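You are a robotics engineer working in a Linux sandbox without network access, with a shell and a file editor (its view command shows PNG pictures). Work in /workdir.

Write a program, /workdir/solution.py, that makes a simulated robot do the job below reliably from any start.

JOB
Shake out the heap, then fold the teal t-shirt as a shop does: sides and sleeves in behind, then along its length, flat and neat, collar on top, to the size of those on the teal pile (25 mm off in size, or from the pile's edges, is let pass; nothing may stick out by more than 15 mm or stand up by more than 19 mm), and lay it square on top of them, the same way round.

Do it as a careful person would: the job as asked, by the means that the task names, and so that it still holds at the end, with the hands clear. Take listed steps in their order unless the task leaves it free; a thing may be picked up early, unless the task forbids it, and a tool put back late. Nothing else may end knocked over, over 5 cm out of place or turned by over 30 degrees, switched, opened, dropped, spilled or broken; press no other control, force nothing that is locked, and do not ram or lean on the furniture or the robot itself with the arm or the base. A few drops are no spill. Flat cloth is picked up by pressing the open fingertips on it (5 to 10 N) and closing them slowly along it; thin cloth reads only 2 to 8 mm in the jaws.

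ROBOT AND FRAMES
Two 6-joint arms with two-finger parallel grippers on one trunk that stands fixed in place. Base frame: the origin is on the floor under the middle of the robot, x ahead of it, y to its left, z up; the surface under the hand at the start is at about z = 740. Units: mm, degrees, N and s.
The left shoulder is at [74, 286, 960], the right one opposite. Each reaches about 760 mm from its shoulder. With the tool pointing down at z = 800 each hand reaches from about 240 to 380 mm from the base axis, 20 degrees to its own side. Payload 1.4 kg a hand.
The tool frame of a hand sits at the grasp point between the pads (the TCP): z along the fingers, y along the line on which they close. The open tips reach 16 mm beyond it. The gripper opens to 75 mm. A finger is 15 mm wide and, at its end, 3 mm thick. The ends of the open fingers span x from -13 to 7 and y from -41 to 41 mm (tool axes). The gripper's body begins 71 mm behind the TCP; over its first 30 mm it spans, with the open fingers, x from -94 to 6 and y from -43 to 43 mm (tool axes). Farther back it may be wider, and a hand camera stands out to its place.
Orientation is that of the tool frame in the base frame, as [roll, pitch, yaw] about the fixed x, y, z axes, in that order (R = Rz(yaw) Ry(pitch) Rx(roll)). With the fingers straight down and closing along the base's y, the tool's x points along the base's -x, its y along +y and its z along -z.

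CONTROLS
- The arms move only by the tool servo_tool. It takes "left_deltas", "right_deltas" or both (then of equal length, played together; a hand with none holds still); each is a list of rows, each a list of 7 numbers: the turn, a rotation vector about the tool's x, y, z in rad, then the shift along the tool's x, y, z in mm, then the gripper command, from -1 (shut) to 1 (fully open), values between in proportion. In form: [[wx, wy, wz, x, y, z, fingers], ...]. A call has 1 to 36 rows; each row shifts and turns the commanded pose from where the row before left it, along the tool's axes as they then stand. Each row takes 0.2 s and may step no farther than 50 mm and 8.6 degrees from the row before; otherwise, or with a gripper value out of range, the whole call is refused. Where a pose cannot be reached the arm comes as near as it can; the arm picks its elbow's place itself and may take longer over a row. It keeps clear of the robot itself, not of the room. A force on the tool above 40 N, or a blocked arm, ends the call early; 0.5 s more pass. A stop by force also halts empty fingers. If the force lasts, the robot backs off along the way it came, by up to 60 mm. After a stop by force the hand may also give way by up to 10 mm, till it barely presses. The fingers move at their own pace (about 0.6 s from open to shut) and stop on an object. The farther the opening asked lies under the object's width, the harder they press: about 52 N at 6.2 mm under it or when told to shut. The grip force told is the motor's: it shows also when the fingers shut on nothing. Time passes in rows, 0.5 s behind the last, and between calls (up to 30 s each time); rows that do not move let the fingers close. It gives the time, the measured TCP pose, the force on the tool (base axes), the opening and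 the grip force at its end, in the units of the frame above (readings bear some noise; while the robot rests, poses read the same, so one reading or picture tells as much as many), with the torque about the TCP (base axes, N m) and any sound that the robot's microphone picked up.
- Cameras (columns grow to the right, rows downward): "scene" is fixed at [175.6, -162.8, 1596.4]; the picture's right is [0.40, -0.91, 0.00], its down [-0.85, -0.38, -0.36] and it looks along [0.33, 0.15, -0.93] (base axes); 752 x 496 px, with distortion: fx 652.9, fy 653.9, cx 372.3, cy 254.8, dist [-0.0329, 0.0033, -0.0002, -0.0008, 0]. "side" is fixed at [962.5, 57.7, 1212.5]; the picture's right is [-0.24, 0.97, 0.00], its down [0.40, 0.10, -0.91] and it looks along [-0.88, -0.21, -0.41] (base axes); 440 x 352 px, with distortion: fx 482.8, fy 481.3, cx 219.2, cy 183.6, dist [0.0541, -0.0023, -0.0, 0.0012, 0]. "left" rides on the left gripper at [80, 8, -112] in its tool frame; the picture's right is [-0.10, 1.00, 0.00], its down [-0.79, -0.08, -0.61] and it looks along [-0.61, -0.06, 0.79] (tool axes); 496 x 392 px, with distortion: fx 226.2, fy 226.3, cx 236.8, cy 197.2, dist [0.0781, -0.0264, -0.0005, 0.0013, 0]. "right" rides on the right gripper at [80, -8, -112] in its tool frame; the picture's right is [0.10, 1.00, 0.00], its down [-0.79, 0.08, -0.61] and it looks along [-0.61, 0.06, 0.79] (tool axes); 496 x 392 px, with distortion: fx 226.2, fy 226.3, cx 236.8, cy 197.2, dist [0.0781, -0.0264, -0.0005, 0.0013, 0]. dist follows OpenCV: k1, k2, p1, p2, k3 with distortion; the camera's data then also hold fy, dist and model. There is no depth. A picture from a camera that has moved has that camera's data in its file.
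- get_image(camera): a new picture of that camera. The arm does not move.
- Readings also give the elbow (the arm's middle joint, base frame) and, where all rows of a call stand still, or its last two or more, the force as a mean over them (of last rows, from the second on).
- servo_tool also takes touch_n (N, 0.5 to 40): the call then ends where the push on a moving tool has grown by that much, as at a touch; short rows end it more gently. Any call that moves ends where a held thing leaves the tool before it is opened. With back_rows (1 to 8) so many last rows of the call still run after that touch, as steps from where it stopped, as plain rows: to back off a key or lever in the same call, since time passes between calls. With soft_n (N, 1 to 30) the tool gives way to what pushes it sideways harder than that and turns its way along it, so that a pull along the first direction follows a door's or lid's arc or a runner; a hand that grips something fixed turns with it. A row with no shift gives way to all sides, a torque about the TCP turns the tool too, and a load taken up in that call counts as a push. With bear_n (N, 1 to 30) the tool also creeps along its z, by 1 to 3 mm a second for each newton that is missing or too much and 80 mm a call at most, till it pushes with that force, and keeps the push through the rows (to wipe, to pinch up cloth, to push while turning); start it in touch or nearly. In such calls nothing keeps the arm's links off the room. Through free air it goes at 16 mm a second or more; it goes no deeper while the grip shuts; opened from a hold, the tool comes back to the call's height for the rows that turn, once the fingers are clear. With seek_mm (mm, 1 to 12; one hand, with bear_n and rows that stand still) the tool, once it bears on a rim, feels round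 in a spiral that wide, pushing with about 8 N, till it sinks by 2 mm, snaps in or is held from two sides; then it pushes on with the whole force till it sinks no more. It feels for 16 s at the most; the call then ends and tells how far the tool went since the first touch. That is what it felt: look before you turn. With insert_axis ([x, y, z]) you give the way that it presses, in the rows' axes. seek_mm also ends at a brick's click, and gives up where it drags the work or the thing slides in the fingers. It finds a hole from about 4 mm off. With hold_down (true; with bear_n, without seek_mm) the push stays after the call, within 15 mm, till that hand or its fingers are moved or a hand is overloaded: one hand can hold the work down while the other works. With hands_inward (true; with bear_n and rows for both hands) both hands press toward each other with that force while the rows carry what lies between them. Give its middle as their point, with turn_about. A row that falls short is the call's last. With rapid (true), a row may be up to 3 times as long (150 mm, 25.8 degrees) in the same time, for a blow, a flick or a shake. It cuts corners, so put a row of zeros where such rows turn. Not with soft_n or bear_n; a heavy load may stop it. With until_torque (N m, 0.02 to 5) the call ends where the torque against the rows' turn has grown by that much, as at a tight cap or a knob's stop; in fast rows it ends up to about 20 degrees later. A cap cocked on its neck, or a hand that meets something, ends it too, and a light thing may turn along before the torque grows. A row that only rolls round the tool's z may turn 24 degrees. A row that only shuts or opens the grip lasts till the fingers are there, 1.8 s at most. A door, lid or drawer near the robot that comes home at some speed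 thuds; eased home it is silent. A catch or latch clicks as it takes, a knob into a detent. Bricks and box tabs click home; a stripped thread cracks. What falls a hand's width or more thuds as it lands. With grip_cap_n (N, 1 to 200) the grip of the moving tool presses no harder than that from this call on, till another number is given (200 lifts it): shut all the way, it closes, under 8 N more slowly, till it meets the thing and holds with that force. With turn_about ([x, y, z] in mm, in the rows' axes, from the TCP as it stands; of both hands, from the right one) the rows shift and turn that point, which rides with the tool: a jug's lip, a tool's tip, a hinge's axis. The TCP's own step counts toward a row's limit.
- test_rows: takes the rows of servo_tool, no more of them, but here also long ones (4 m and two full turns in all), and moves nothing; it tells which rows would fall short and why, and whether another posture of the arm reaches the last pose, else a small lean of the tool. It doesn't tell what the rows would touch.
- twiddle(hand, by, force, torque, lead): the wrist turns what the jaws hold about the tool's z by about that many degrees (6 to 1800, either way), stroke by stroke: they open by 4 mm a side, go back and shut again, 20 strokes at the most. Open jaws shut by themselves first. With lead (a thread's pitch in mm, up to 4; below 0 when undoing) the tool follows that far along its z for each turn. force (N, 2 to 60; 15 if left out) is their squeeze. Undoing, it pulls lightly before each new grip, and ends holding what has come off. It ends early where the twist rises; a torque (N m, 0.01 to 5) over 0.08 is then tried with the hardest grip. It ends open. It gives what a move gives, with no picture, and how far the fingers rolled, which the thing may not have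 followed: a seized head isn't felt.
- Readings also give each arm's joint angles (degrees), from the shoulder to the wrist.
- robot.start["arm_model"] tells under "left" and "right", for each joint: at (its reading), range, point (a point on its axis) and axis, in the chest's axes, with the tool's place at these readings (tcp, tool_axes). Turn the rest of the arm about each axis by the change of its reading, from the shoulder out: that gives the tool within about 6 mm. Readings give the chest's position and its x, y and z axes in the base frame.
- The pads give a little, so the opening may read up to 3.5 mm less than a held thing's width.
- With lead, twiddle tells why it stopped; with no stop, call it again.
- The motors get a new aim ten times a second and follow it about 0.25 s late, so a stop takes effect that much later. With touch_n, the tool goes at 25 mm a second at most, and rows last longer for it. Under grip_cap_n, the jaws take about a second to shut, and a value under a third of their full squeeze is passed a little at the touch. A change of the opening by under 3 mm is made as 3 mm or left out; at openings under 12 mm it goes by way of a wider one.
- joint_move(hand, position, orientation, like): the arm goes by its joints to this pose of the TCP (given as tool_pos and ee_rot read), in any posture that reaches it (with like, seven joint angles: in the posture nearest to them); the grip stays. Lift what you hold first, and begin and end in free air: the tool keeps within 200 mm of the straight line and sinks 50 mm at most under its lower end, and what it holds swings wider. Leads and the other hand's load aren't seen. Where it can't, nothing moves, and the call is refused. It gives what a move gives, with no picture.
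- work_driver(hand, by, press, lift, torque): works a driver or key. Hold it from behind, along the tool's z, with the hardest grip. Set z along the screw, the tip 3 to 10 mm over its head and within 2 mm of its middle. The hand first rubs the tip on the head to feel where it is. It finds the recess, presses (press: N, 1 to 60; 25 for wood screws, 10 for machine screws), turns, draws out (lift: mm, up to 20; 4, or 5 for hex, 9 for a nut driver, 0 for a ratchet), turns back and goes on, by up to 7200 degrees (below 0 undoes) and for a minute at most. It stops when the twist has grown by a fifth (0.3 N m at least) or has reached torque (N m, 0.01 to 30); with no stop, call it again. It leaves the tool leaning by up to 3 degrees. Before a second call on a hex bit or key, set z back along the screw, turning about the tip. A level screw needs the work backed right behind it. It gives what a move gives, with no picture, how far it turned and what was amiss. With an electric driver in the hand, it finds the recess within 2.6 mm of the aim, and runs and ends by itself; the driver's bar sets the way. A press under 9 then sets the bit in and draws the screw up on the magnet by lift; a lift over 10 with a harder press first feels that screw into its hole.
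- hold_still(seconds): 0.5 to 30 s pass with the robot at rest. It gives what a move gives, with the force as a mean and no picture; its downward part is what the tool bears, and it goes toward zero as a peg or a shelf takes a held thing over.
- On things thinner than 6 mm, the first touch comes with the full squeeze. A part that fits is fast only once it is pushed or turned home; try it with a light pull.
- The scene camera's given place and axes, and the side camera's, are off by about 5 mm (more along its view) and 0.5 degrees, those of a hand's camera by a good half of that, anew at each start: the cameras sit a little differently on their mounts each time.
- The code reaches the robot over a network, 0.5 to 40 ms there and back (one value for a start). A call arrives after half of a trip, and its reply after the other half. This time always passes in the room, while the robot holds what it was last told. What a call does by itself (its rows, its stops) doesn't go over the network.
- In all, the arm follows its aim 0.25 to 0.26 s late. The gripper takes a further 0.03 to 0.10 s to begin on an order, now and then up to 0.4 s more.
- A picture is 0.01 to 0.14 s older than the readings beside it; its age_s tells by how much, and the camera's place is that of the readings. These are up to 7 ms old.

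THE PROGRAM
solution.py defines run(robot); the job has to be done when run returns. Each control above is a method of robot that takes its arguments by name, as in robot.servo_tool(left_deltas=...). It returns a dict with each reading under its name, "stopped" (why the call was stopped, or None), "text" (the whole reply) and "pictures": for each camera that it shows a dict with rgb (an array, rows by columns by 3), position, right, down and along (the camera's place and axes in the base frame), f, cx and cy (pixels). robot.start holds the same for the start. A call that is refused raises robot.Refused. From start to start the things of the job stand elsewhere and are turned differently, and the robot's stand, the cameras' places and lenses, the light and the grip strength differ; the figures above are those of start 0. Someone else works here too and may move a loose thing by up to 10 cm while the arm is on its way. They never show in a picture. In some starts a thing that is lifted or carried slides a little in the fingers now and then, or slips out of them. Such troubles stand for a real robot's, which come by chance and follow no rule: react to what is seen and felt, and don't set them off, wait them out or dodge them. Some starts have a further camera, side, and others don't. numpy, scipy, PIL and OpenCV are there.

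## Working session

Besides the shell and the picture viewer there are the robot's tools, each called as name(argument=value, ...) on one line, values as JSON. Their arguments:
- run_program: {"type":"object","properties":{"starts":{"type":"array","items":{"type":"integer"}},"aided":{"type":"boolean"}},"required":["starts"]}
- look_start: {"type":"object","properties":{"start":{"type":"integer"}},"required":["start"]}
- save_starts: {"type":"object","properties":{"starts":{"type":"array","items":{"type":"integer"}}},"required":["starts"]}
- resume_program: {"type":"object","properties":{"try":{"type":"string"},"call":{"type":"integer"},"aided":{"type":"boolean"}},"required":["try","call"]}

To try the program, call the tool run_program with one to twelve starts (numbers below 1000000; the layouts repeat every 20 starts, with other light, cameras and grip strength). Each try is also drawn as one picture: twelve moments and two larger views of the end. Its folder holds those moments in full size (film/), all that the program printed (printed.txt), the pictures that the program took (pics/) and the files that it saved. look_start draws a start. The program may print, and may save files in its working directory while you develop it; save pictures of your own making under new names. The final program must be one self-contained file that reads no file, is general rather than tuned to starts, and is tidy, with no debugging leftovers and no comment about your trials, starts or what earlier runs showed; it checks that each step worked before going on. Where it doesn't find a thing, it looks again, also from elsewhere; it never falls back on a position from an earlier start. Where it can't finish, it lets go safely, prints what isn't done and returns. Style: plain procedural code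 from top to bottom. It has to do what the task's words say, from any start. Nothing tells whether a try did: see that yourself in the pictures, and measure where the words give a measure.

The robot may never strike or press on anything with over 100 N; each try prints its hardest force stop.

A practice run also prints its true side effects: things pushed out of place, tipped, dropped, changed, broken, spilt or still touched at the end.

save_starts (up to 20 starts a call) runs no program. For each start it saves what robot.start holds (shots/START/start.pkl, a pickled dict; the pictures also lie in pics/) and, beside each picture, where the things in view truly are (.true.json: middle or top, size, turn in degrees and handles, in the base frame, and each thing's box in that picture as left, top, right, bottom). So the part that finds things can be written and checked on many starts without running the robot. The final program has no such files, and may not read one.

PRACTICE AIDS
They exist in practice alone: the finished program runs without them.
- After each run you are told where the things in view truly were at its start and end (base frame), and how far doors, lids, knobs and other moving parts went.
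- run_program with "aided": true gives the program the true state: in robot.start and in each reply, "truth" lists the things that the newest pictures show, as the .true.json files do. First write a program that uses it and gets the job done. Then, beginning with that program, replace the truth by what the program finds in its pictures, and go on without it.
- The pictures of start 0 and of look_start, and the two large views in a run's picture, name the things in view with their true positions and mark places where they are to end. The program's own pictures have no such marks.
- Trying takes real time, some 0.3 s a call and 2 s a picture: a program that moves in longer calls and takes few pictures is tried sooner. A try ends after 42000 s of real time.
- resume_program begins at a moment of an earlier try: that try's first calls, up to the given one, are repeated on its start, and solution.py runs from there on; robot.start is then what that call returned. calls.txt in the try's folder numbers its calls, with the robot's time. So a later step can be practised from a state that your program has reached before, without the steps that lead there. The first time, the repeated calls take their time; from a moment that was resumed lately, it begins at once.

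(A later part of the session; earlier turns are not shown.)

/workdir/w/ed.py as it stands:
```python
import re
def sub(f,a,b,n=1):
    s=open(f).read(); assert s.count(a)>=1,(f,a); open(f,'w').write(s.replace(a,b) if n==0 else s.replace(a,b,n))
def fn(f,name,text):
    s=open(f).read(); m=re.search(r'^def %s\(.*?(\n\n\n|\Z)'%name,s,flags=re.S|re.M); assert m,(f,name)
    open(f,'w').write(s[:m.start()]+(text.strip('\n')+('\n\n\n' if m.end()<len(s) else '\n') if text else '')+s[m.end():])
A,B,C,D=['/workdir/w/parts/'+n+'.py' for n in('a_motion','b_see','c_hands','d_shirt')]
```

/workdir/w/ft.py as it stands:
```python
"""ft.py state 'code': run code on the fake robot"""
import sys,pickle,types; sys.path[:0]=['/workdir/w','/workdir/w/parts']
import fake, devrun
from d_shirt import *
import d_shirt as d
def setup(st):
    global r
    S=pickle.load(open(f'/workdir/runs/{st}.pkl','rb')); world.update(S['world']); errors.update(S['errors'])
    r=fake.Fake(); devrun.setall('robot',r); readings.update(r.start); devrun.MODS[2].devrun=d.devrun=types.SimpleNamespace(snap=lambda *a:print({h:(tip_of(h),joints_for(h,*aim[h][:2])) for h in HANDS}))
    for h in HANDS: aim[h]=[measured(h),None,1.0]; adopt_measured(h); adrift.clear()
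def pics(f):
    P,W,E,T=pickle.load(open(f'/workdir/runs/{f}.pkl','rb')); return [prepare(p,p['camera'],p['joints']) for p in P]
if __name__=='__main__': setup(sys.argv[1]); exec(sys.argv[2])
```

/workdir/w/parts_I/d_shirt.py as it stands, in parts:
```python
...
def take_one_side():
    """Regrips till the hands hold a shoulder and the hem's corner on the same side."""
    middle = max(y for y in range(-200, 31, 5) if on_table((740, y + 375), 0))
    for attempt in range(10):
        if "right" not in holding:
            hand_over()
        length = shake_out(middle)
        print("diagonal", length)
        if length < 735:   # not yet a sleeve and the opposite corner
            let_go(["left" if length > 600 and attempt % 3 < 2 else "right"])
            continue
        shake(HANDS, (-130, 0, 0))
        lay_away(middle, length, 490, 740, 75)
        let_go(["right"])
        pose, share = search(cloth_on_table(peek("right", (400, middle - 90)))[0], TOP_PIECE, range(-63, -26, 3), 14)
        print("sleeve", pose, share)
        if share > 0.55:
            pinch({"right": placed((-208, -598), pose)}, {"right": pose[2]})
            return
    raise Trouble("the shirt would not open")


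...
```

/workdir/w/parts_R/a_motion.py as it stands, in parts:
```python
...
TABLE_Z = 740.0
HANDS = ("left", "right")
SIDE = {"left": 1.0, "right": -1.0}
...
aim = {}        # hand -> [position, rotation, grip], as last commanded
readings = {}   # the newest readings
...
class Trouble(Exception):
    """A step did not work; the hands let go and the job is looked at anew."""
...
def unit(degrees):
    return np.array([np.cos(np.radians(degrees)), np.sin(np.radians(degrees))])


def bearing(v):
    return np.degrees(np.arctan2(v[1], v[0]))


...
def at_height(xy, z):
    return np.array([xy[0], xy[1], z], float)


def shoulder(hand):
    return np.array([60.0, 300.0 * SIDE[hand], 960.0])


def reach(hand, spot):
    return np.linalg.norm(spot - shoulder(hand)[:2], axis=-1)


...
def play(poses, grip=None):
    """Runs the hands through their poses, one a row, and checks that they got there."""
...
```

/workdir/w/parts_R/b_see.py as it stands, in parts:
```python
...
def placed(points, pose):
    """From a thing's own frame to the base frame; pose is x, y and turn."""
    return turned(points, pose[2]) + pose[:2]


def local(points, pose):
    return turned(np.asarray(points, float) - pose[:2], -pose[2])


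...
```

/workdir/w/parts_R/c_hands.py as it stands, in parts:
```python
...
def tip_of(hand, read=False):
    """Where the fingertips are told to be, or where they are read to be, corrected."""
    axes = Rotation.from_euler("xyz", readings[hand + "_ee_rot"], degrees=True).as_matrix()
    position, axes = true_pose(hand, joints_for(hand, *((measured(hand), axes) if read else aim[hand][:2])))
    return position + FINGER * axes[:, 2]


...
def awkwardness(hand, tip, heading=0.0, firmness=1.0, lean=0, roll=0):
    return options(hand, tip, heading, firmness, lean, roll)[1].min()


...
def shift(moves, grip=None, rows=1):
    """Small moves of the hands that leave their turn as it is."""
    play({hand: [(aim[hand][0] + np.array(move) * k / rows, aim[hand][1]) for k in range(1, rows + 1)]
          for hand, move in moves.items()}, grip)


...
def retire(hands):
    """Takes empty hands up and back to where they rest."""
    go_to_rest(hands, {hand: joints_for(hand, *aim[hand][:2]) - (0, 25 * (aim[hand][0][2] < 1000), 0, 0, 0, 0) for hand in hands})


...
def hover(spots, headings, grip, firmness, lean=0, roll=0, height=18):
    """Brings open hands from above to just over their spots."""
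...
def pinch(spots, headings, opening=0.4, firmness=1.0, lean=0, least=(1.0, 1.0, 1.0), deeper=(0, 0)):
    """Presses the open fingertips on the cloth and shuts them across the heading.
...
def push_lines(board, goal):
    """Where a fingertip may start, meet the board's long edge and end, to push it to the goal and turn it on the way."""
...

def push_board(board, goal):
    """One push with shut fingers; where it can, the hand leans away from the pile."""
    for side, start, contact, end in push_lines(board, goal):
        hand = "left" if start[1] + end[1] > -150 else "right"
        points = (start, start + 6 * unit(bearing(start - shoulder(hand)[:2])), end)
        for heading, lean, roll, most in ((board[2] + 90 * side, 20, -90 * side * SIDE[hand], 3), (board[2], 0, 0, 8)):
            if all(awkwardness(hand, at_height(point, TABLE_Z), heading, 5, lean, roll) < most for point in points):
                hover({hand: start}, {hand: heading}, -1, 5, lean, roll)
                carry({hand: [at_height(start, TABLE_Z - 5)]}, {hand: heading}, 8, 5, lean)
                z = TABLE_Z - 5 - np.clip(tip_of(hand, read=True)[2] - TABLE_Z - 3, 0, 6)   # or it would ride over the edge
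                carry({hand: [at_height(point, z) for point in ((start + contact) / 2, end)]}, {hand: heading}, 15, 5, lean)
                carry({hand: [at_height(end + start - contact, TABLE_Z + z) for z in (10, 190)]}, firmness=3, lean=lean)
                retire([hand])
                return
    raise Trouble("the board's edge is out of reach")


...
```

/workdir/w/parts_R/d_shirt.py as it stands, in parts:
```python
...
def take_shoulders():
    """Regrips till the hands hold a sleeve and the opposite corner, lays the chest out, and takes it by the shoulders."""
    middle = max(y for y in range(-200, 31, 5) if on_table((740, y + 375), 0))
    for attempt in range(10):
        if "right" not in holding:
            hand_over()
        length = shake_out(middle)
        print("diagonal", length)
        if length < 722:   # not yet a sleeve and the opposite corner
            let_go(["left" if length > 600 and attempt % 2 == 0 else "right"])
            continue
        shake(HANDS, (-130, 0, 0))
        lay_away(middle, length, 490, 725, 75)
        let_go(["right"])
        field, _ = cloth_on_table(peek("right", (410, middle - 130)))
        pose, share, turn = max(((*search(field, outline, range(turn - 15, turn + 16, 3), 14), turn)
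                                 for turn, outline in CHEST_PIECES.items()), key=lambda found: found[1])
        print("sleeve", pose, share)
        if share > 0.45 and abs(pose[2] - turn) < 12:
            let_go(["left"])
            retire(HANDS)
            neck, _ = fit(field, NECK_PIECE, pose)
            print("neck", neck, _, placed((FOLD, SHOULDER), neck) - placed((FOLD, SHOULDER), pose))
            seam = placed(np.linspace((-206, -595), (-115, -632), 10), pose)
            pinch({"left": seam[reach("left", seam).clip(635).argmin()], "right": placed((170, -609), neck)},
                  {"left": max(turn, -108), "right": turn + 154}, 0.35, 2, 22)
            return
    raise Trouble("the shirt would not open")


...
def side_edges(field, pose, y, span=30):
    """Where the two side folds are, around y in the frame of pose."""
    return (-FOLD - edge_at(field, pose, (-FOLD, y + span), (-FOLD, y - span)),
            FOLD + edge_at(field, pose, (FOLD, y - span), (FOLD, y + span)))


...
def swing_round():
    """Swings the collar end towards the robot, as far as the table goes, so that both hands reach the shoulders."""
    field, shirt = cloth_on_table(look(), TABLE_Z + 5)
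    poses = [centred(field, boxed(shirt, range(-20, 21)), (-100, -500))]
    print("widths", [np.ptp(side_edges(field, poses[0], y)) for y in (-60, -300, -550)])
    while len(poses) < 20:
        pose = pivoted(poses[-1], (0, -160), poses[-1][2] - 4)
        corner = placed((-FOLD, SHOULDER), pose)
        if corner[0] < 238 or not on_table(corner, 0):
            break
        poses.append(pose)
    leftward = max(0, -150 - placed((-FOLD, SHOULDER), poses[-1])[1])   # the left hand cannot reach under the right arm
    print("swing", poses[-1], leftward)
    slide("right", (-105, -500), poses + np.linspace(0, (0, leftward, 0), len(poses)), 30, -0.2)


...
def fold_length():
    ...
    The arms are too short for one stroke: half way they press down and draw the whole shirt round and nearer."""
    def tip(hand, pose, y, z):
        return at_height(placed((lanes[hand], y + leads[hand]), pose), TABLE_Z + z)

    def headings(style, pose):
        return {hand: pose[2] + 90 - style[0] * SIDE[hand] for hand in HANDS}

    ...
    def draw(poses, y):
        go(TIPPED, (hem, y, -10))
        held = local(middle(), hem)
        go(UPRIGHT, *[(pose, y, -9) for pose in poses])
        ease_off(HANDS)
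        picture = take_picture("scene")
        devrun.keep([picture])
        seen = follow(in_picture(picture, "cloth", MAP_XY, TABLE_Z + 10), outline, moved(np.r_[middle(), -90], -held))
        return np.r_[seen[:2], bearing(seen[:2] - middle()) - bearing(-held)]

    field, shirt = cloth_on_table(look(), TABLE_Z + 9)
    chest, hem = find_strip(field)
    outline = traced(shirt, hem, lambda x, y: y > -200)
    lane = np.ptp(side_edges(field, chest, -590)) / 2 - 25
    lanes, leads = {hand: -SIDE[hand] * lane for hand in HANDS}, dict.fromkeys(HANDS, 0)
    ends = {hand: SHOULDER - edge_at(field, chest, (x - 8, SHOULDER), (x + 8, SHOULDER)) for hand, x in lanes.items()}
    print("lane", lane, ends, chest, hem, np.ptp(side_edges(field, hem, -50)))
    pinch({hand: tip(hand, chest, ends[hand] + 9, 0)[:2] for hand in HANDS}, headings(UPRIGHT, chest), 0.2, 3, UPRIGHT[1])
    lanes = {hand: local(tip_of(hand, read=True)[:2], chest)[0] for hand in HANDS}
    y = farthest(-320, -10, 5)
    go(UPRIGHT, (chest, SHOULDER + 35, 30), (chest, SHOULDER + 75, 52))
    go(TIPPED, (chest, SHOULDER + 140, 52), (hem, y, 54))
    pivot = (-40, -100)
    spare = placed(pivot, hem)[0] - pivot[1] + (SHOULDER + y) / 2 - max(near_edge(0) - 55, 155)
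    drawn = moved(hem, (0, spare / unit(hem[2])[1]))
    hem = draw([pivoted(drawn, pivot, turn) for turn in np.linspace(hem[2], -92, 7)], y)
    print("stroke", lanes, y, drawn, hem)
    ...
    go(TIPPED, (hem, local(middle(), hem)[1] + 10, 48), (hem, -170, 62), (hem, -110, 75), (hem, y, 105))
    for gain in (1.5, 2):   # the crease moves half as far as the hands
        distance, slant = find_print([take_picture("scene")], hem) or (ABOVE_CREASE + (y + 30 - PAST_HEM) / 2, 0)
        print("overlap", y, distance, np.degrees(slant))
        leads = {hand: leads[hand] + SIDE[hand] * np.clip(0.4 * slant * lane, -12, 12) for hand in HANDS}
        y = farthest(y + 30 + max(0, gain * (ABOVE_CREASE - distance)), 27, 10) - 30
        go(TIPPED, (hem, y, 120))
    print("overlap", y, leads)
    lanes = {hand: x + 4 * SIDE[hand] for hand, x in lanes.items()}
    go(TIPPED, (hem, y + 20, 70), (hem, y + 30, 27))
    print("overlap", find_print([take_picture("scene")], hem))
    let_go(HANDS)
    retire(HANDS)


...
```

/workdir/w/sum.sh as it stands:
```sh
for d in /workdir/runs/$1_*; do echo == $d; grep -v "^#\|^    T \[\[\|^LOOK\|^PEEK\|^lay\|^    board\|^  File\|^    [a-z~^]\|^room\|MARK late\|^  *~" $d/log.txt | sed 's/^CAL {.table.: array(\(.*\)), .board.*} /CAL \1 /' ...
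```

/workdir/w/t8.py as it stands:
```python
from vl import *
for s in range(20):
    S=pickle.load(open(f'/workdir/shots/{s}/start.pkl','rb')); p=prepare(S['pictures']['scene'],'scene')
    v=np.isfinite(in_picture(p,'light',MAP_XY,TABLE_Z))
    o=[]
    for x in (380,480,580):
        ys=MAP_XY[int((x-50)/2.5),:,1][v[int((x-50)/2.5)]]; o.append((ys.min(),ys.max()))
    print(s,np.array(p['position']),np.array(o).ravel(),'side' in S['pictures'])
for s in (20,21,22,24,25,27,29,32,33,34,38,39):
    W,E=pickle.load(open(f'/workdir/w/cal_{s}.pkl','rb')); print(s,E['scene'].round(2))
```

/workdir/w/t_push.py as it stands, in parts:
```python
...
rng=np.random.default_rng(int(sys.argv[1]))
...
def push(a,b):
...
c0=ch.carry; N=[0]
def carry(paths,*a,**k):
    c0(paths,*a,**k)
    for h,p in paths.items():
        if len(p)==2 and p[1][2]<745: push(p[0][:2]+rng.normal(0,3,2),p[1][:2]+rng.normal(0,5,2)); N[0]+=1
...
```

View /workdir/w/o.png

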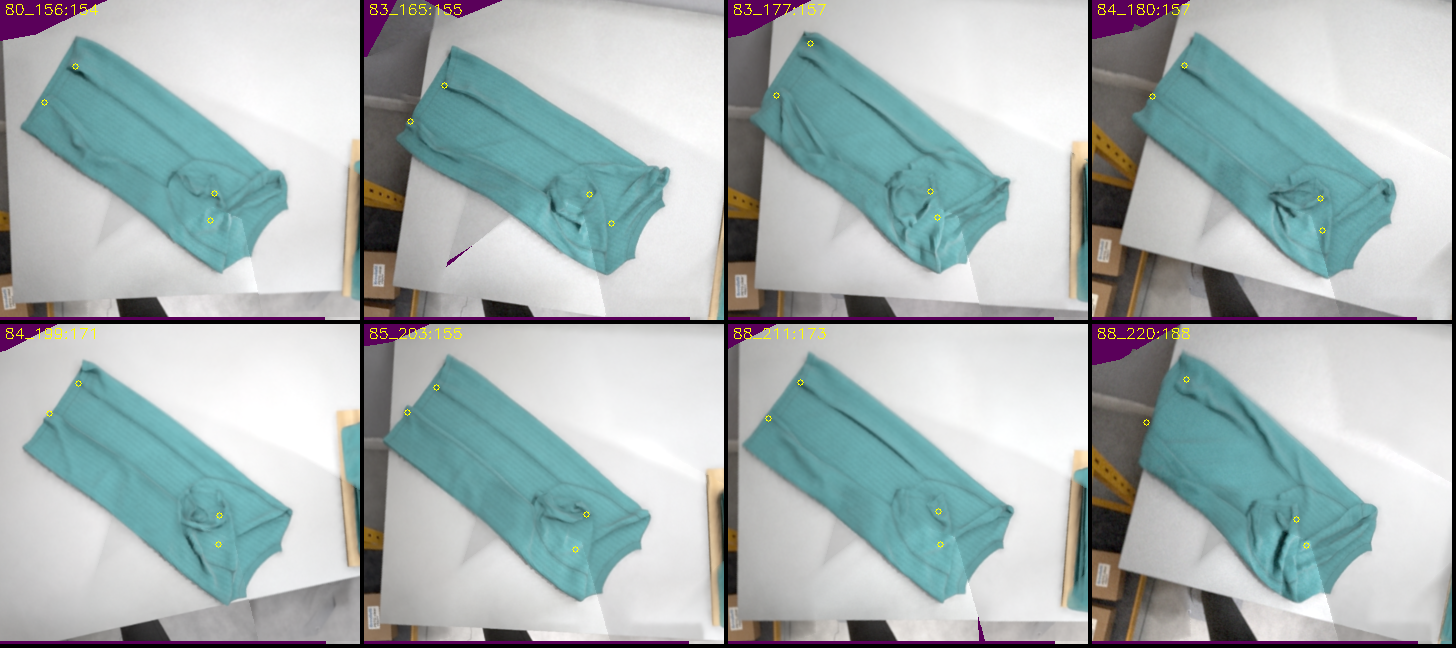

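```bash
cd /workdir; for f in runs/07[4-9]*/log.txt runs/08*/log.txt; do echo -n "$(echo $f | cut -c6-17) "; grep "^diagonal\|^sleeve" $f | awk '{ if ($1=="diagonal") printf "%d ", $2; else printf "(%s %.2f) ", $(NF-1), $NF }'; echo; done; cd w; python3 - <<'E'
from ed import *
sub(D,'''    leftward = max(0, -150 - placed((-FOLD, SHOULDER), poses[-1])[1])   # the left hand cannot reach under the right arm
''','''    # The hem is to stay on the table, but the left hand cannot reach under the right arm.
    room = TABLE_SIZE[1] / 2 - local(placed((-FOLD, 0), poses[-1]), world["table"])[1]
    leftward = max(min(room, 0), -150 - placed((-FOLD, SHOULDER), poses[-1])[1])
''')
sub(D,'print("lane", lane, ends, chest, hem, np.ptp(side_edges(field, hem, -50)))','print("lane", lane, ends, chest, hem)')
sub(D,'''{"left": max(turn, -108), "right": turn + 154}, 0.35, 2, 22)''','''{"left": max(turn, -108), "right": turn + 154}, 0.35, 2, 22, (2.4, 2.4, 1), 8 * unit(turn + 90))''')
sub(D,'''    pinch({hand: tip(hand, chest, ends[hand] + 9, 0)[:2] for hand in HANDS}, headings(UPRIGHT, chest), 0.2, 3, UPRIGHT[1])
''','''    pinch({hand: tip(hand, chest, ends[hand] + 11 + 2 * SIDE[hand], 0)[:2] for hand in HANDS}, headings(UPRIGHT, chest),
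          0.2, 3, UPRIGHT[1], (1.75, 1.5, 1), 5 * unit(chest[2] + 90))
''')
sub(D,'''    def tip(hand, pose, y, z):
        return at_height(placed((lanes[hand], y + leads[hand]), pose), TABLE_Z + z)''','''    def tip(hand, pose, y, z, outward=0):
        return at_height(placed((lanes[hand] - outward * SIDE[hand], y + leads[hand]), pose), TABLE_Z + z)''')
sub(D,'''        go(UPRIGHT, *[(pose, y, -9) for pose in poses])''','''        go(UPRIGHT, *[(pose, y, -9, 2.5 * step) for step, pose in enumerate(poses)])   # leaning wrists give way inward''')
sub(D,'''    lanes = {hand: x + 4 * SIDE[hand] for hand, x in lanes.items()}
    go(TIPPED, (hem, y + 20, 70), (hem, y + 30, 27))''','''    go(TIPPED, (hem, y + 20, 70, -4), (hem, y + 30, 27, -4))''')
fn(C,'push_board','''def skim(hand, start, end, heading, lean):
    """Moves the fingertips along a line just over the table: lower they would jam on it, higher ride over the board."""
    length, z, unloaded = np.linalg.norm(end - start), TABLE_Z - 3, readings[hand + "_contact_force"][2]
    for gone in np.unique(np.minimum((0, 8, 18, 32, 55, 90, 140, 200, 260, length), length)):
        carry({hand: [at_height(start + (end - start) * gone / length, z)]}, {hand: heading}, 15, 5, lean)
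        pressed = (readings[hand + "_contact_force"][2] - unloaded - 2) * give(hand, tip_of(hand)[:2])[2]
        z += np.clip(TABLE_Z + 4.5 - tip_of(hand, read=True)[2], -6, 3) + np.clip(pressed, 0, 5)
        print("skim", gone, tip_of(hand, read=True)[2], pressed, z)


def push_board(board, goal):
    """One push with shut fingers; where it can, the hand leans away from the pile."""
    for side, start, contact, end in push_lines(board, goal):
        hand = "left" if start[1] + end[1] > -150 else "right"
        points = (start, start + 6 * unit(bearing(start - shoulder(hand)[:2])), end)
        for heading, lean, roll, most in ((board[2] + 90 * side, 20, -90 * side * SIDE[hand], 3), (board[2], 0, 0, 8)):
            if all(awkwardness(hand, at_height(point, TABLE_Z), heading, 5, lean, roll) < most for point in points):
                hover({hand: start}, {hand: heading}, -1, 5, lean, roll)
                with suppress(Trouble):   # the next push makes up for one that ends early
                    skim(hand, start, end, heading, lean)
                back = tip_of(hand, read=True)[:2] + (start - contact) / 2
                carry({hand: [at_height(back, TABLE_Z + z) for z in (12, 190)]}, firmness=3, lean=lean)
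                retire([hand])
                return
    raise Trouble("the board's edge is out of reach")
''')
fn(C,'press','''def give(hand, spot):
    """How far the soft arm gives way, outward and upward, for each newton that it presses on the table."""
    return at_height(0.55 * unit(bearing(spot - shoulder(hand)[:2])), 1) * reach(hand, spot) ** 2 / 100000


def press(spots, force=8):
    """Lowers the fingertips onto their spots till they bear on the table with about this force."""
    unloaded, paths = {}, {}
    for hand, spot in spots.items():
        unloaded[hand] = readings[hand + "_contact_force"][2]
        touch = aim[hand][0] + at_height(0.7 * (spot - tip_of(hand, read=True)[:2]).clip(-10, 10), TABLE_Z - 4 - tip_of(hand)[2])
        paths[hand] = [(place, aim[hand][1]) for place in ((aim[hand][0] + touch) / 2, touch,
                                                           *(touch - np.outer((0.3, 0.65), force * give(hand, spot))))]
    play(paths)
    excess = {hand: np.clip(readings[hand + "_contact_force"][2] - unloaded[hand] - force, -4, 6) for hand in spots}
    if max(map(abs, excess.values())) > 2:
        shift({hand: excess[hand] * give(hand, spot) for hand, spot in spots.items()})
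''')
E
cat /tmp/t8.py; cat t_push.py fake.py
```

```text
074_start86/ 760 (-44.2] 0.65) 
074_start97/ 747 (-45.6] 0.98) 
075_start86/ 764 (-45.7] 0.85) 
075_start97/ 753 (-45.2] 0.82) 
076_start102 748 (-45.3] 0.92) 
076_start115 767 (-43.1] 0.84) 
077_start124 761 (-44.2] 0.55) 
077_start130 748 (-42.9] 0.55) 
079_start133 771 (] 0.68) 739 (-57.8] 0.44) 
079_start144 771 (-43.8] 0.64) 756 (] 0.59) 760 (-135.8] 0.93) 
080_start148 750 (] 0.97) 639 623 720 
080_start156 762 (-45.7] 0.71) 
081_start159 773 (-46.3] 0.77) 784 (-132.5] 0.40) 795 (-141.8] 0.64) 
081_start160 771 (-43.9] 0.96) 722 (-116.4] 0.42) 595 
082_start0/l 
082_start3/l 
083_start165 769 (-44.3] 0.78) 
083_start177 751 (-43.7] 0.89) 707 
084_start180 778 (-42.4] 0.83) 
084_start199 772 (-43.9] 0.76) 
085_start203 779 (-47.3] 0.98) 
085_start213 774 (-44.4] 0.96) 784 (-135.1] 0.99) 
086_start203 
087_start203 
088_start211 775 (-48.2] 0.88) 
088_start220 772 (] 0.98) 725 (-34.3] 0.55) 
import glob,re,c_hands,sc
d.devrun.keep=lambda *a:0; V=1
d.devrun.snap=lambda *a:V and print('   ',*[(tip_of(h),np.array(stance(h))) for h in HANDS])
def setw(f): W,E=pickle.load(open(f'runs/{f}.pkl','rb'))[1:3]; world.update(W); errors.update(E); holding.clear(); d.look=lambda *a:pics(f)
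setw('083_start165/look_140'); swing_round()
fp=d.find_packet; d.find_packet=lambda P:(lambda r:(r[0]-(60,50,0),)+r[1:])(fp(P))
setw('083_start165/look_198'); push_away(); d.find_packet=fp
setw('083_start165/look_240'); d.move_board=lambda g:(print(g),setw('083_start165/look_283')); stack()
import sys,pickle,types; sys.path[:0]=['/workdir/w','/workdir/w/parts']
from ft import *
import ft, c_hands as ch, builtins
L=pickle.load(open('layouts.pkl','rb'))
rng=np.random.default_rng(int(sys.argv[1]))
B=None; PK=None; DEEP=[0]; last={}
def push(a,b):
    global B
    n=int(np.linalg.norm(b-a)/2)+1
    for k in range(n):
        p=local(a+(b-a)*(k+1)/n,B); v=turned((b-a)/n,-B[2])
        if abs(p[0])<196 and abs(p[1])<161-8:
            nn=np.array([0,-np.sign(p[1])]); r=np.array([p[0],161*np.sign(p[1])]); c2=135**2
            if v@nn<=0: continue
            rp=np.array([-r[1],r[0]]); M=np.eye(2)+np.outer(rp,rp)/c2; f=np.linalg.solve(M,v); mu=.7
            if abs(f[0])>mu*(f@nn): f=np.array([np.sign(f[0])*mu,nn[1]]); f*= (v@nn)/((M@f)@nn)
            B=np.array([*placed(f,B),B[2]+np.degrees(rp@f/c2)])
            if PK is not None:
                q=local(placed(beads(rectangle(392,322),8)[0],B),PK); DEEP[0]=max(DEEP[0],np.minimum(q[:,0],143-abs(q[:,1])).max())
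c0=ch.carry; N=[0]
def carry(paths,*a,**k):
    c0(paths,*a,**k)
    for h,p in paths.items():
        if len(p)==2 and p[1][2]<745: push(p[0][:2]+rng.normal(0,3,2),p[1][:2]+rng.normal(0,5,2)); N[0]+=1
ch.carry=carry; ch.look=lambda:0
def fb(_): world['board']=B+rng.normal(0,.5,3)
ch.find_board=fb; ch.print=d.print=lambda *a:0
def fetch():
    global PK
    PK=np.array([min(636,near_edge(0)+455)-rng.uniform(0,20),rng.uniform(-45,45),0]); DEEP[0]=-99; fetch_board(PK); out.append(f'deep {DEEP[0]:.0f}'); PK=None
for k in sorted(L):
    if len(sys.argv)>2 and str(k) not in sys.argv[2:]: continue
    setup('084_start199/st/48'); world['table']=L[k][1]+rng.normal(0,(3,3,.3)); world['home']=world['board']=B=L[k][2]+rng.normal(0,(4,4,.5)); world['bed']=choose_bed()
    for h in HANDS: errors[h]=rng.normal(0,1,15)*HAND_SPREAD
    out=[k]
    for f in (make_room,fetch,put_board_back):
        N[0]=0
        try: f(); out+=[N[0],B.round()]
        except Trouble as e: out+=[N[0],B.round(),'!!',str(e)]; break
    print(*out,'err',(B-world['home']).round(),flush=True)
"""a robot that just follows, to catch errors in the code"""
import sys,pickle,os; sys.path.insert(0,'/workdir/w'); sys.path.insert(0,'/workdir/w/parts')
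from a_motion import *
import a_motion as c
class Fake:
    class Refused(Exception): pass
    def __init__(s,length=640):
        s.p={h:list(pose_for(h,REST[h]))+[1.] for h in HANDS}; s.t=0; s.start=s.rd(); s.L=length
    def rd(s):
        r={'stopped':None,'text':'','time_s':round(s.t,1)}
        P={h:s.p[h][0].copy() for h in HANDS}
        if len(holding)==2:
            d=P['left']-P['right']; n=np.linalg.norm(d)
            if n>s.L: P['left']-=d/n*(n-s.L)/2; P['right']+=d/n*(n-s.L)/2
        for h in HANDS:
            r[h+'_tool_pos']=P[h]; r[h+'_ee_rot']=Rotation.from_matrix(s.p[h][1]).as_euler('xyz',degrees=True); r[h+'_grip_width']=max(3.0,37.5*(s.p[h][2]+1)); r[h+'_contact_force']=[0,0,max(0,755-P[h][2])*.3]
        return r
    def servo_tool(s,rapid=False,**k):
        import caps; worst=(999,)
        for i in range(len(k.get('left_deltas') or k.get('right_deltas'))):
          worst=min(worst,caps.clearance(*[joints_for(h,*s.p[h][:2]) for h in HANDS])+(i,s.p['left'][0].round(),s.p['right'][0].round()),key=lambda w:w[0])
          for h in HANDS:
            for row in k.get(h+'_deltas',[])[i:i+1]:
                assert np.linalg.norm(row[3:6])<(150 if rapid else 50) and np.degrees(np.linalg.norm(row[:3]))<(25.8 if rapid else 8.6),row
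                p,A,g=s.p[h]; s.p[h]=[p+A@row[3:6],A@Rotation.from_rotvec(row[:3]).as_matrix(),row[6]]
                q=joints_for(h,*s.p[h][:2]); assert np.linalg.norm(pose_for(h,q)[0]-s.p[h][0])<.5 and (q>JOINT_LOW-4).all() and (q<JOINT_HIGH+4).all(),(h,q)
        if worst[0]<30: print('   CLASH?',round(worst[0]),*worst[1:])
        s.t+=.5+.2*len(k.get('left_deltas') or k.get('right_deltas')); return s.rd()
```

```bash
cd /workdir/w; python3 - <<'E'
from ed import *
sub(D,"if length < 722:","if length < 735:")
s=open('t_push.py').read(); a=s.index("c0=ch.carry"); b=s.index("ch.look=lambda:0")
s=s[:a]+'''c0=ch.skim; N=[0]
def skim(h,a,b,*k):
    c0(h,a,b,*k); push(a+rng.normal(0,3,2),b+rng.normal(0,5,2)); N[0]+=1
ch.skim=skim; '''+s[b:]; open('t_push.py','w').write(s)
sub('/tmp/t8.py','lambda g:','lambda g,*a:')
E
(timeout 280 python3 t_push.py 1 0 4 13 19 | cut -c1-200) & cd ..; python3 w/ft.py 088_start220/st/188 "d.look=lambda:pics('088_start220/look_171'); retire(HANDS); swing_round()" | tail -3;  python3 w/ft.py 077_start130/st/116 "$(cat /tmp/t7.py)" 2>&1 | cut -c1-200 | tail -25; wait
```

```text
widths [295.5, 293.5, 306.0]
swing [816.  222.5 -50.1] -67.55842263671877
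    (array([681.8, 166.2, 860. ]), array([-40.,  39.])) (array([690.2, -78.1, 860. ]), array([44., 39.]))
overlap -7.75 93.625 0.0
    (array([692.6, 166.6, 860. ]), array([-40.,  39.])) (array([700.9, -77.7, 860. ]), array([44., 42.]))
overlap 3.0 {'left': 0.0, 'right': 0.0}
    (array([722.7, 163.6, 767. ]), array([-40.,  42.])) (array([730.7, -72.7, 767. ]), array([44., 48.]))
overlap None
end [734.8 309.4 -34. ] 0.7176470588235294
lane 119.5 {'left': -634.0, 'right': -642.0} [767.6 285.7 -37.8] [752.9 296.5 -34.8]
    (array([320.2, -78.4, 792. ]), array([-42.8,  24. ])) (array([ 512.3, -227.6,  792. ]), array([117.2,  18. ]))
    (array([463.6, 107.9, 794. ]), array([ 8.2, 39. ])) (array([663.2, -30.9, 794. ]), array([77.2, 42. ]))
    (array([463.6, 107.9, 730. ]), array([13.2, 39. ])) (array([663.2, -30.9, 730. ]), array([77.2, 42. ]))
    (array([317.3, 163.4, 731. ]), array([-92.,  30.])) (array([ 307.8, -109.5,  731. ]), array([83., 30.]))
follow [632.5  18.5 -90. ] [688.6  38.9 -87. ] 0.9459459459459459
stroke {'left': -129.97551553404853, 'right': 113.14911959939106} -320.0 [623.4 110.1 -34.8] [688.6  38.9 -86.7]
    (array([641.1, 166.3, 845. ]), array([-38.7,  39. ])) (array([655.2, -76.4, 845. ]), array([45.3, 39. ]))
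overlap -40 96.5 -8.160307991257216
    (array([638.1, 166.1, 860. ]), array([-38.7,  39. ])) (array([665.7, -75.8, 860. ]), array([45.3, 39. ]))
overlap -36.25 96.5 -8.160307991257216
    (array([636.2, 166. , 860. ]), array([-38.7,  39. ])) (array([677.5, -75.1, 860. ]), array([45.3, 39. ]))
overlap -31.25 {'left': -13.615757575757637, 'right': 13.615757575757637}
    (array([666.4, 163.8, 767. ]), array([-38.7,  39. ])) (array([707.2, -69.4, 767. ]), array([45.3, 39. ]))
overlap (96.5, -0.14242424242424306)
[(740, 0.3), (750, 0.6), (760, 1.2), (770, 2.0), (780, 2.9), (790, 4.3), (800, inf), (810, inf)]
[(740, 0.1), (750, 0.3), (760, 0.6), (770, 1.1), (780, 1.8), (790, 2.9), (800, 4.2), (810, inf)]
[(740, 0.0), (750, 0.2), (760, 0.4), (770, 0.8), (780, 1.3), (790, 2.1), (800, 3.1), (810, 4.7)]
0 1 [ 305. -651.   -2.] deep -18 3 [400.  -1.   2.] 3 [ 351. -525.  -11.] err [ -4. -10.   2.]
4 1 [ 321. -665.    0.] deep -14 4 [407.  40.   3.] 3 [ 354. -608.   -3.] err [  7. -10.   2.]
13 4 [ 449. -611.   -2.] deep -3 7 [409.   8.   1.] 2 [ 562. -334.    9.] err [-17.  16.  -7.]
19 2 [ 466. -592.    9.] deep -7 5 [415.  -5.  -0.] 2 [ 529. -368.   13.] err [-8.  4. -6.]
```

```bash
cd /workdir; python3 w/ft.py 077_start130/st/116 "$(cat /tmp/t8.py)" 2>&1 | tail -3 | cut -c1-200; python3 w/mk.py 075_start86 84 'pass'; cp -r w/parts w/parts_S
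```

```text
    (array([229.3, 205.8, 836. ]), array([-83.5,  27. ])) (array([225.6, -68.5, 774. ]), array([76.5, 18. ]))
    (array([229.3, 205.8, 836. ]), array([-83.5,  27. ])) (array([225.6, -68.5, 836. ]), array([71.5, 24. ]))
    (array([ 414. ,  227.7, 1004. ]), array([-70.,  27.])) (array([ 414. , -171.3, 1004. ]), array([70., 27.]))
```

run_program(starts=[224,232], aided=true)

```text
start 224: the program ran to its end; ended at 445 s after 382 calls; force stops 0; side effects: shirt board was pushed out of place; picture: runs/089_start224/film.png
truly, at the start (base frame, mm): teal t-shirt middle [514.0, -155.0, 784.0], its own corners (two of the hem, then the upper outer ends) [[525.0, -61.0, 744.0], [530.0, -169.0, 742.0], [407.0, -51.0, 752.0], [586.0, -99.0, 741.0]], the middle of its top edge [461.0, -256.0, 745.0], 12% lying open
truly, at the end (base frame, mm): teal t-shirt middle [392.0, -57.0, 798.0], its own corners (two of the hem, then the upper outer ends) [[509.0, -9.0, 803.0], [472.0, -129.0, 793.0], [494.0, -48.0, 799.0], [434.0, -60.0, 799.0]], the middle of its top edge [594.0, -86.0, 789.0], 32% lying open; folded teal t-shirt middle [405.0, -56.0, 777.0], turned -97.0 degrees; folded teal t-shirt middle [410.0, -62.0, 758.0], turned -99.0 degrees; shirt board middle [413.0, -59.0, 744.0], turned -98.0 degrees; smoked cupboard door middle [33.0, 481.0, 1228.0], turned to 0.0 degrees (shut 0.0, open 110.0)
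truly, parts that move: smoked cupboard door turns from 0 (shut) to 110 (open) degrees: 0 at the start, 0 to 0 on the way, 0 at the end

start 232: the program ran to its end; ended at 602 s after 525 calls; force stops 0; side effects: none; picture: runs/089_start232/film.png
truly, at the start (base frame, mm): teal t-shirt middle [468.0, 49.0, 784.0], its own corners (two of the hem, then the upper outer ends) [[500.0, -40.0, 744.0], [448.0, 55.0, 742.0], [610.0, 3.0, 752.0], [428.0, -33.0, 741.0]], the middle of its top edge [472.0, 163.0, 745.0], 12% lying open
truly, at the end (base frame, mm): teal t-shirt middle [508.0, -402.0, 789.0], its own corners (two of the hem, then the upper outer ends) [[627.0, -345.0, 793.0], [563.0, -469.0, 793.0], [622.0, -397.0, 802.0], [518.0, -408.0, 795.0]], the middle of its top edge [698.0, -417.0, 789.0], 30% lying open; folded teal t-shirt middle [542.0, -330.0, 777.0], turned -94.0 degrees; folded teal t-shirt middle [544.0, -331.0, 758.0], turned -96.0 degrees; shirt board middle [539.0, -378.0, 744.0], turned -87.0 degrees
```

```bash
cd /workdir; sh w/sum.sh 089 200 | grep -v "^skim"
```

```text
== /workdir/runs/089_start224
CALSHARE 0.9707158351409978
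CAL [ 534.3, -423. ,  -11.8] [-1.9 -1.5 -0. ]
[445. 235.   0.]
MARK cal 24 21:25:04
board [ 343.1 -599.5   -5. ] goal [ 305. -654.    0.]
MARK make_room 44 21:26:05
MARK take_heap 59 21:28:18
diagonal 754.5345818945997
sleeve [891.8 103.6 -46.4] 0.7623762376237624
neck [886.8 105.1 -45.5] 0.9565217391304348 [ 3.4 -4.1]
MARK take_shoulders 102 21:53:27
shoulders 426.22636382670856
corner [ 430.  -195.6] [ 423.8 -113.8] -208.11318191335428
side 594.3564082638602
MARK take_one_side 137 22:07:15
inspect [695.6 232.9  -2.4] 0.9491525423728814 [689.6 230.   -1.3] 1.0
print 0.0
fold [(146.0, -100), (134.0, -500)] slack [-13.2  -7.9] [695.6 232.9  -1.8]
strip [683.8 238.1  -3.6] [683.8 238.1  -3.6]
MARK fold_second_side 158 22:14:26
widths [284.0, 288.5, 294.0]
swing [807.7 186.  -47.8] -10.632223871868945
MARK swing_round 175 22:18:16
end [775.6 230.6 -38.1] 0.6823529411764706
lane 128.0 {'left': -638.5, 'right': -646.5} [767.5 236.9 -38. ] [768.5 235.5 -37. ]
follow [666.8 -39.8 -90. ] [690.  -48.2 -90. ] 0.9305555555555556
stroke {'left': -116.27032655084409, 'right': 139.2783576570867} -320.0 [629.7  51.4 -37. ] [690.  -48.2 -91.7]
overlap -40 83.0 2.033510365993827
overlap -16.0 97.5 1.915121063864048
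overlap -13.0 {'left': 3.5285309132160743, 'right': -3.5285309132160743}
overlap (100.0, -0.03493031358884876)
MARK fold_length 221 22:33:05
packet [413.3 -44.2  -2.5] 98.5 -0.011401389308366367 [[-149, -150, -151, -152, -152, -153, -154, -154, -154, -153, -151, -145, -143, -126], [146, 150, 151, 151, 150, 150, 147, 148, 147, 147, 146, 142
grips {'left': array([ 35.9, 118.2, 741.3]), 'right': array([  36.9, -119.4,  742.7])}
MARK push_away 265 22:45:32
packet [620.6 -54.7  -1.3] 93.5 -0.014261405072522371 [[-145, -149, -151, -153, -155, -152, -151, -152, -154, -155, -152, -149, -136, -132], [138, 149, 151, 152, 153, 152, 152, 146, 144, 143, 142, 140
board [ 322.9 -656.8   -3.9] goal [ 377.6 -357.7   -0. ]
board [ 377.2 -448.4    2. ] goal [402.6 -57.7  -0. ]
board [ 389.7 -213.2   -2.8] goal [402.6 -57.7  -0. ]
follow [620.6 -54.7  -1.3] [619.8 -53.7  -1.5] 1.0
grips {'left': array([ 36.5, 113.2, 743.4]), 'right': array([  34.4, -116.2,  746.1])}
   !! right hand out of reach, approached as far as the arm can: row 4 (row 4: the arm would meet the robot's body; short by 10.0 mm and 2.0 degrees)
   !! right hand out of reach, approached as far as the arm can: row 1 (row 1: the arm would meet the robot's body; short by 28.0 mm and 2.0 degrees)
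   !! right hand out of reach, approached as far as the arm can: row 1 (row 1: the arm would meet the robot's body; short by 45.0 mm and 1.0 degrees)
stack: an arm fell short of its aim
   !! right hand out of reach, approached as far as the arm can: row 1 (row 1: the arm would meet the robot's body; short by 32.0 mm and 2.0 degrees)
   !! right hand out of reach, approached as far as the arm can: row 1 (row 1: the arm would meet the robot's body; short by 62.0 mm and 3.0 degrees)
   !! right hand out of reach, approached as far as the arm can: row 1 (row 1: the arm would meet the robot's body; short by 43.0 mm and 12.0 degrees)
   !! right hand out of reach, approached as far as the arm can: row 1 (row 1: the arm would meet the robot's body; short by 24.0 mm and 19.0 degrees)
stack: row 1 steps farther than a row can; nothing moved
   !! right hand out of reach, approached as far as the arm can: row 1 (row 1: the arm would meet the robot's body; short by 43.0 mm and 13.0 degrees)
011 044 053 068 089 120 146 167 184 203 207 211 218 230 274 295 316 335 342 
== /workdir/runs/089_start232
CALSHARE 0.9138276553106213
CAL [ 646. , -155.2,   14. ] [-0.  -1.8  0.1]
[445. 290.   0.]
MARK cal 24 21:25:00
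board [ 545.  -381.8   13.1] goal [ 455. -599.    0.]
board [ 472.2 -571.3   -0.1] goal [ 455. -599.    0.]
MARK make_room 63 21:26:48
MARK take_heap 78 21:28:43
diagonal 780.3762069610643
sleeve [949.5 276.1 -46.3] 1.0
neck [946.5 276.  -45.7] 1.0 [ 3.  -4.1]
MARK take_shoulders 117 21:50:29
shoulders 404.9175605762972
corner [ 406. -154.] [393.8 -56.2] -142.4587802881486
side 666.1473452454022
MARK take_one_side 153 22:03:18
inspect [683.9 307.    0.8] 1.0 [717.5 300.8  -1.4] 0.9333333333333333
print 0.0
fold [(137.0, -100), (141.0, -500)] slack [ 0.6 -3. ] [683.9 307.    1.5]
strip [658.9 304.7   2.1] [658.9 304.7   0.1]
MARK fold_second_side 174 22:09:38
widths [288.0, 285.0, 288.0]
swing [783.5 273.3 -42.3] 0
MARK swing_round 191 22:13:02
end [781.1 291.2 -38.7] 0.7529411764705882
lane 119.25 {'left': -637.0, 'right': -656.5} [758.3 308.7 -36.2] [737.4 322.1 -31. ]
follow [664.6  27.  -90. ] [676.6   5.5 -95.6] 0.9315068493150684
stroke {'left': -97.95029539360745, 'right': 128.1583803289345} -320.0 [619.3 125.6 -31. ] [676.6   5.5 -93.9]
overlap -40 81.5 7.840475091263896
overlap -13.75 96.0 6.29931084327695
overlap -7.75 {'left': 11.77168361805074, 'right': -11.77168361805074}
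overlap (97.5, 0.11055347091932441)
MARK fold_length 236 22:29:34
packet [408.8  19.7  -1.6] 100.5 0.06052631578947371 [[-142, -142, -144, -145, -147, -149, -148, -146, -146, -146, -138, -134, -130, -134], [141, 143, 143, 144, 143, 145, 145, 146, 143, 142, 140, 138,
grips {'left': array([ 36.4, 112.7, 743.4]), 'right': array([  34.2, -113.4,  742.4])}
MARK push_away 280 22:44:14
packet [621.7   4.4   0.5] 95.0 0.05830206378986912 [[-142, -145, -146, -148, -147, -146, -146, -146, -145, -144, -140, -136, -129, -134], [139, 143, 145, 146, 145, 146, 146, 144, 141, 139, 138, 136, 
board [ 456.1 -600.8    0.4] goal [ 378.7 -298.6    0. ]
board [ 455.7 -504.7   -6.4] goal [ 378.7 -298.6    0. ]
board [ 435.2 -385.9   -2.3] goal [ 378.7 -298.6    0. ]
board [ 392.7 -298.    -3.1] goal [403.7   1.4   0. ]
board [409.5 -53.3  -3.2] goal [403.7   1.4   0. ]
follow [621.7   4.4   0.5] [621.8   4.9   0.5] 0.9824561403508771
grips {'left': array([ 36.4, 111.7, 745.4]), 'right': array([  36.5, -113. ,  745.2])}
MARK stack 433 23:03:11
JUDGE corners [[-180, 70, 16], [-172, -219, -37], [168, -206, -34], [133, 61, 14]] neck [168, -70, 2] middle [-24, -72, 4] top 41.0 own [[90, -4, 6], [36, -131, 8], [90, -55, 15], [-14, -75, 8]] pile 
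pile [-1.7 66.4 20.8 23.7] 108.0 0.02772045028142563
check_pile: the shirt does not lie square on the pile
MARK scan2 450 23:03:53
board [407.6   3.3  -1.5] goal [ 545.  -381.8   13.1]
board [ 478.1 -291.    -4.1] goal [ 545.  -381.8   13.1]
board [ 524.  -370.1    0.4] goal [ 545.  -381.8   13.1]
board [ 527.9 -356.1    1.6] goal [ 545.  -381.8   13.1]
MARK put_board_back 525 23:21:07
011 046 063 072 087 108 134 162 183 200 218 222 226 233 245 289 309 329 347 368 385 392 444 473 491 508 525 
```

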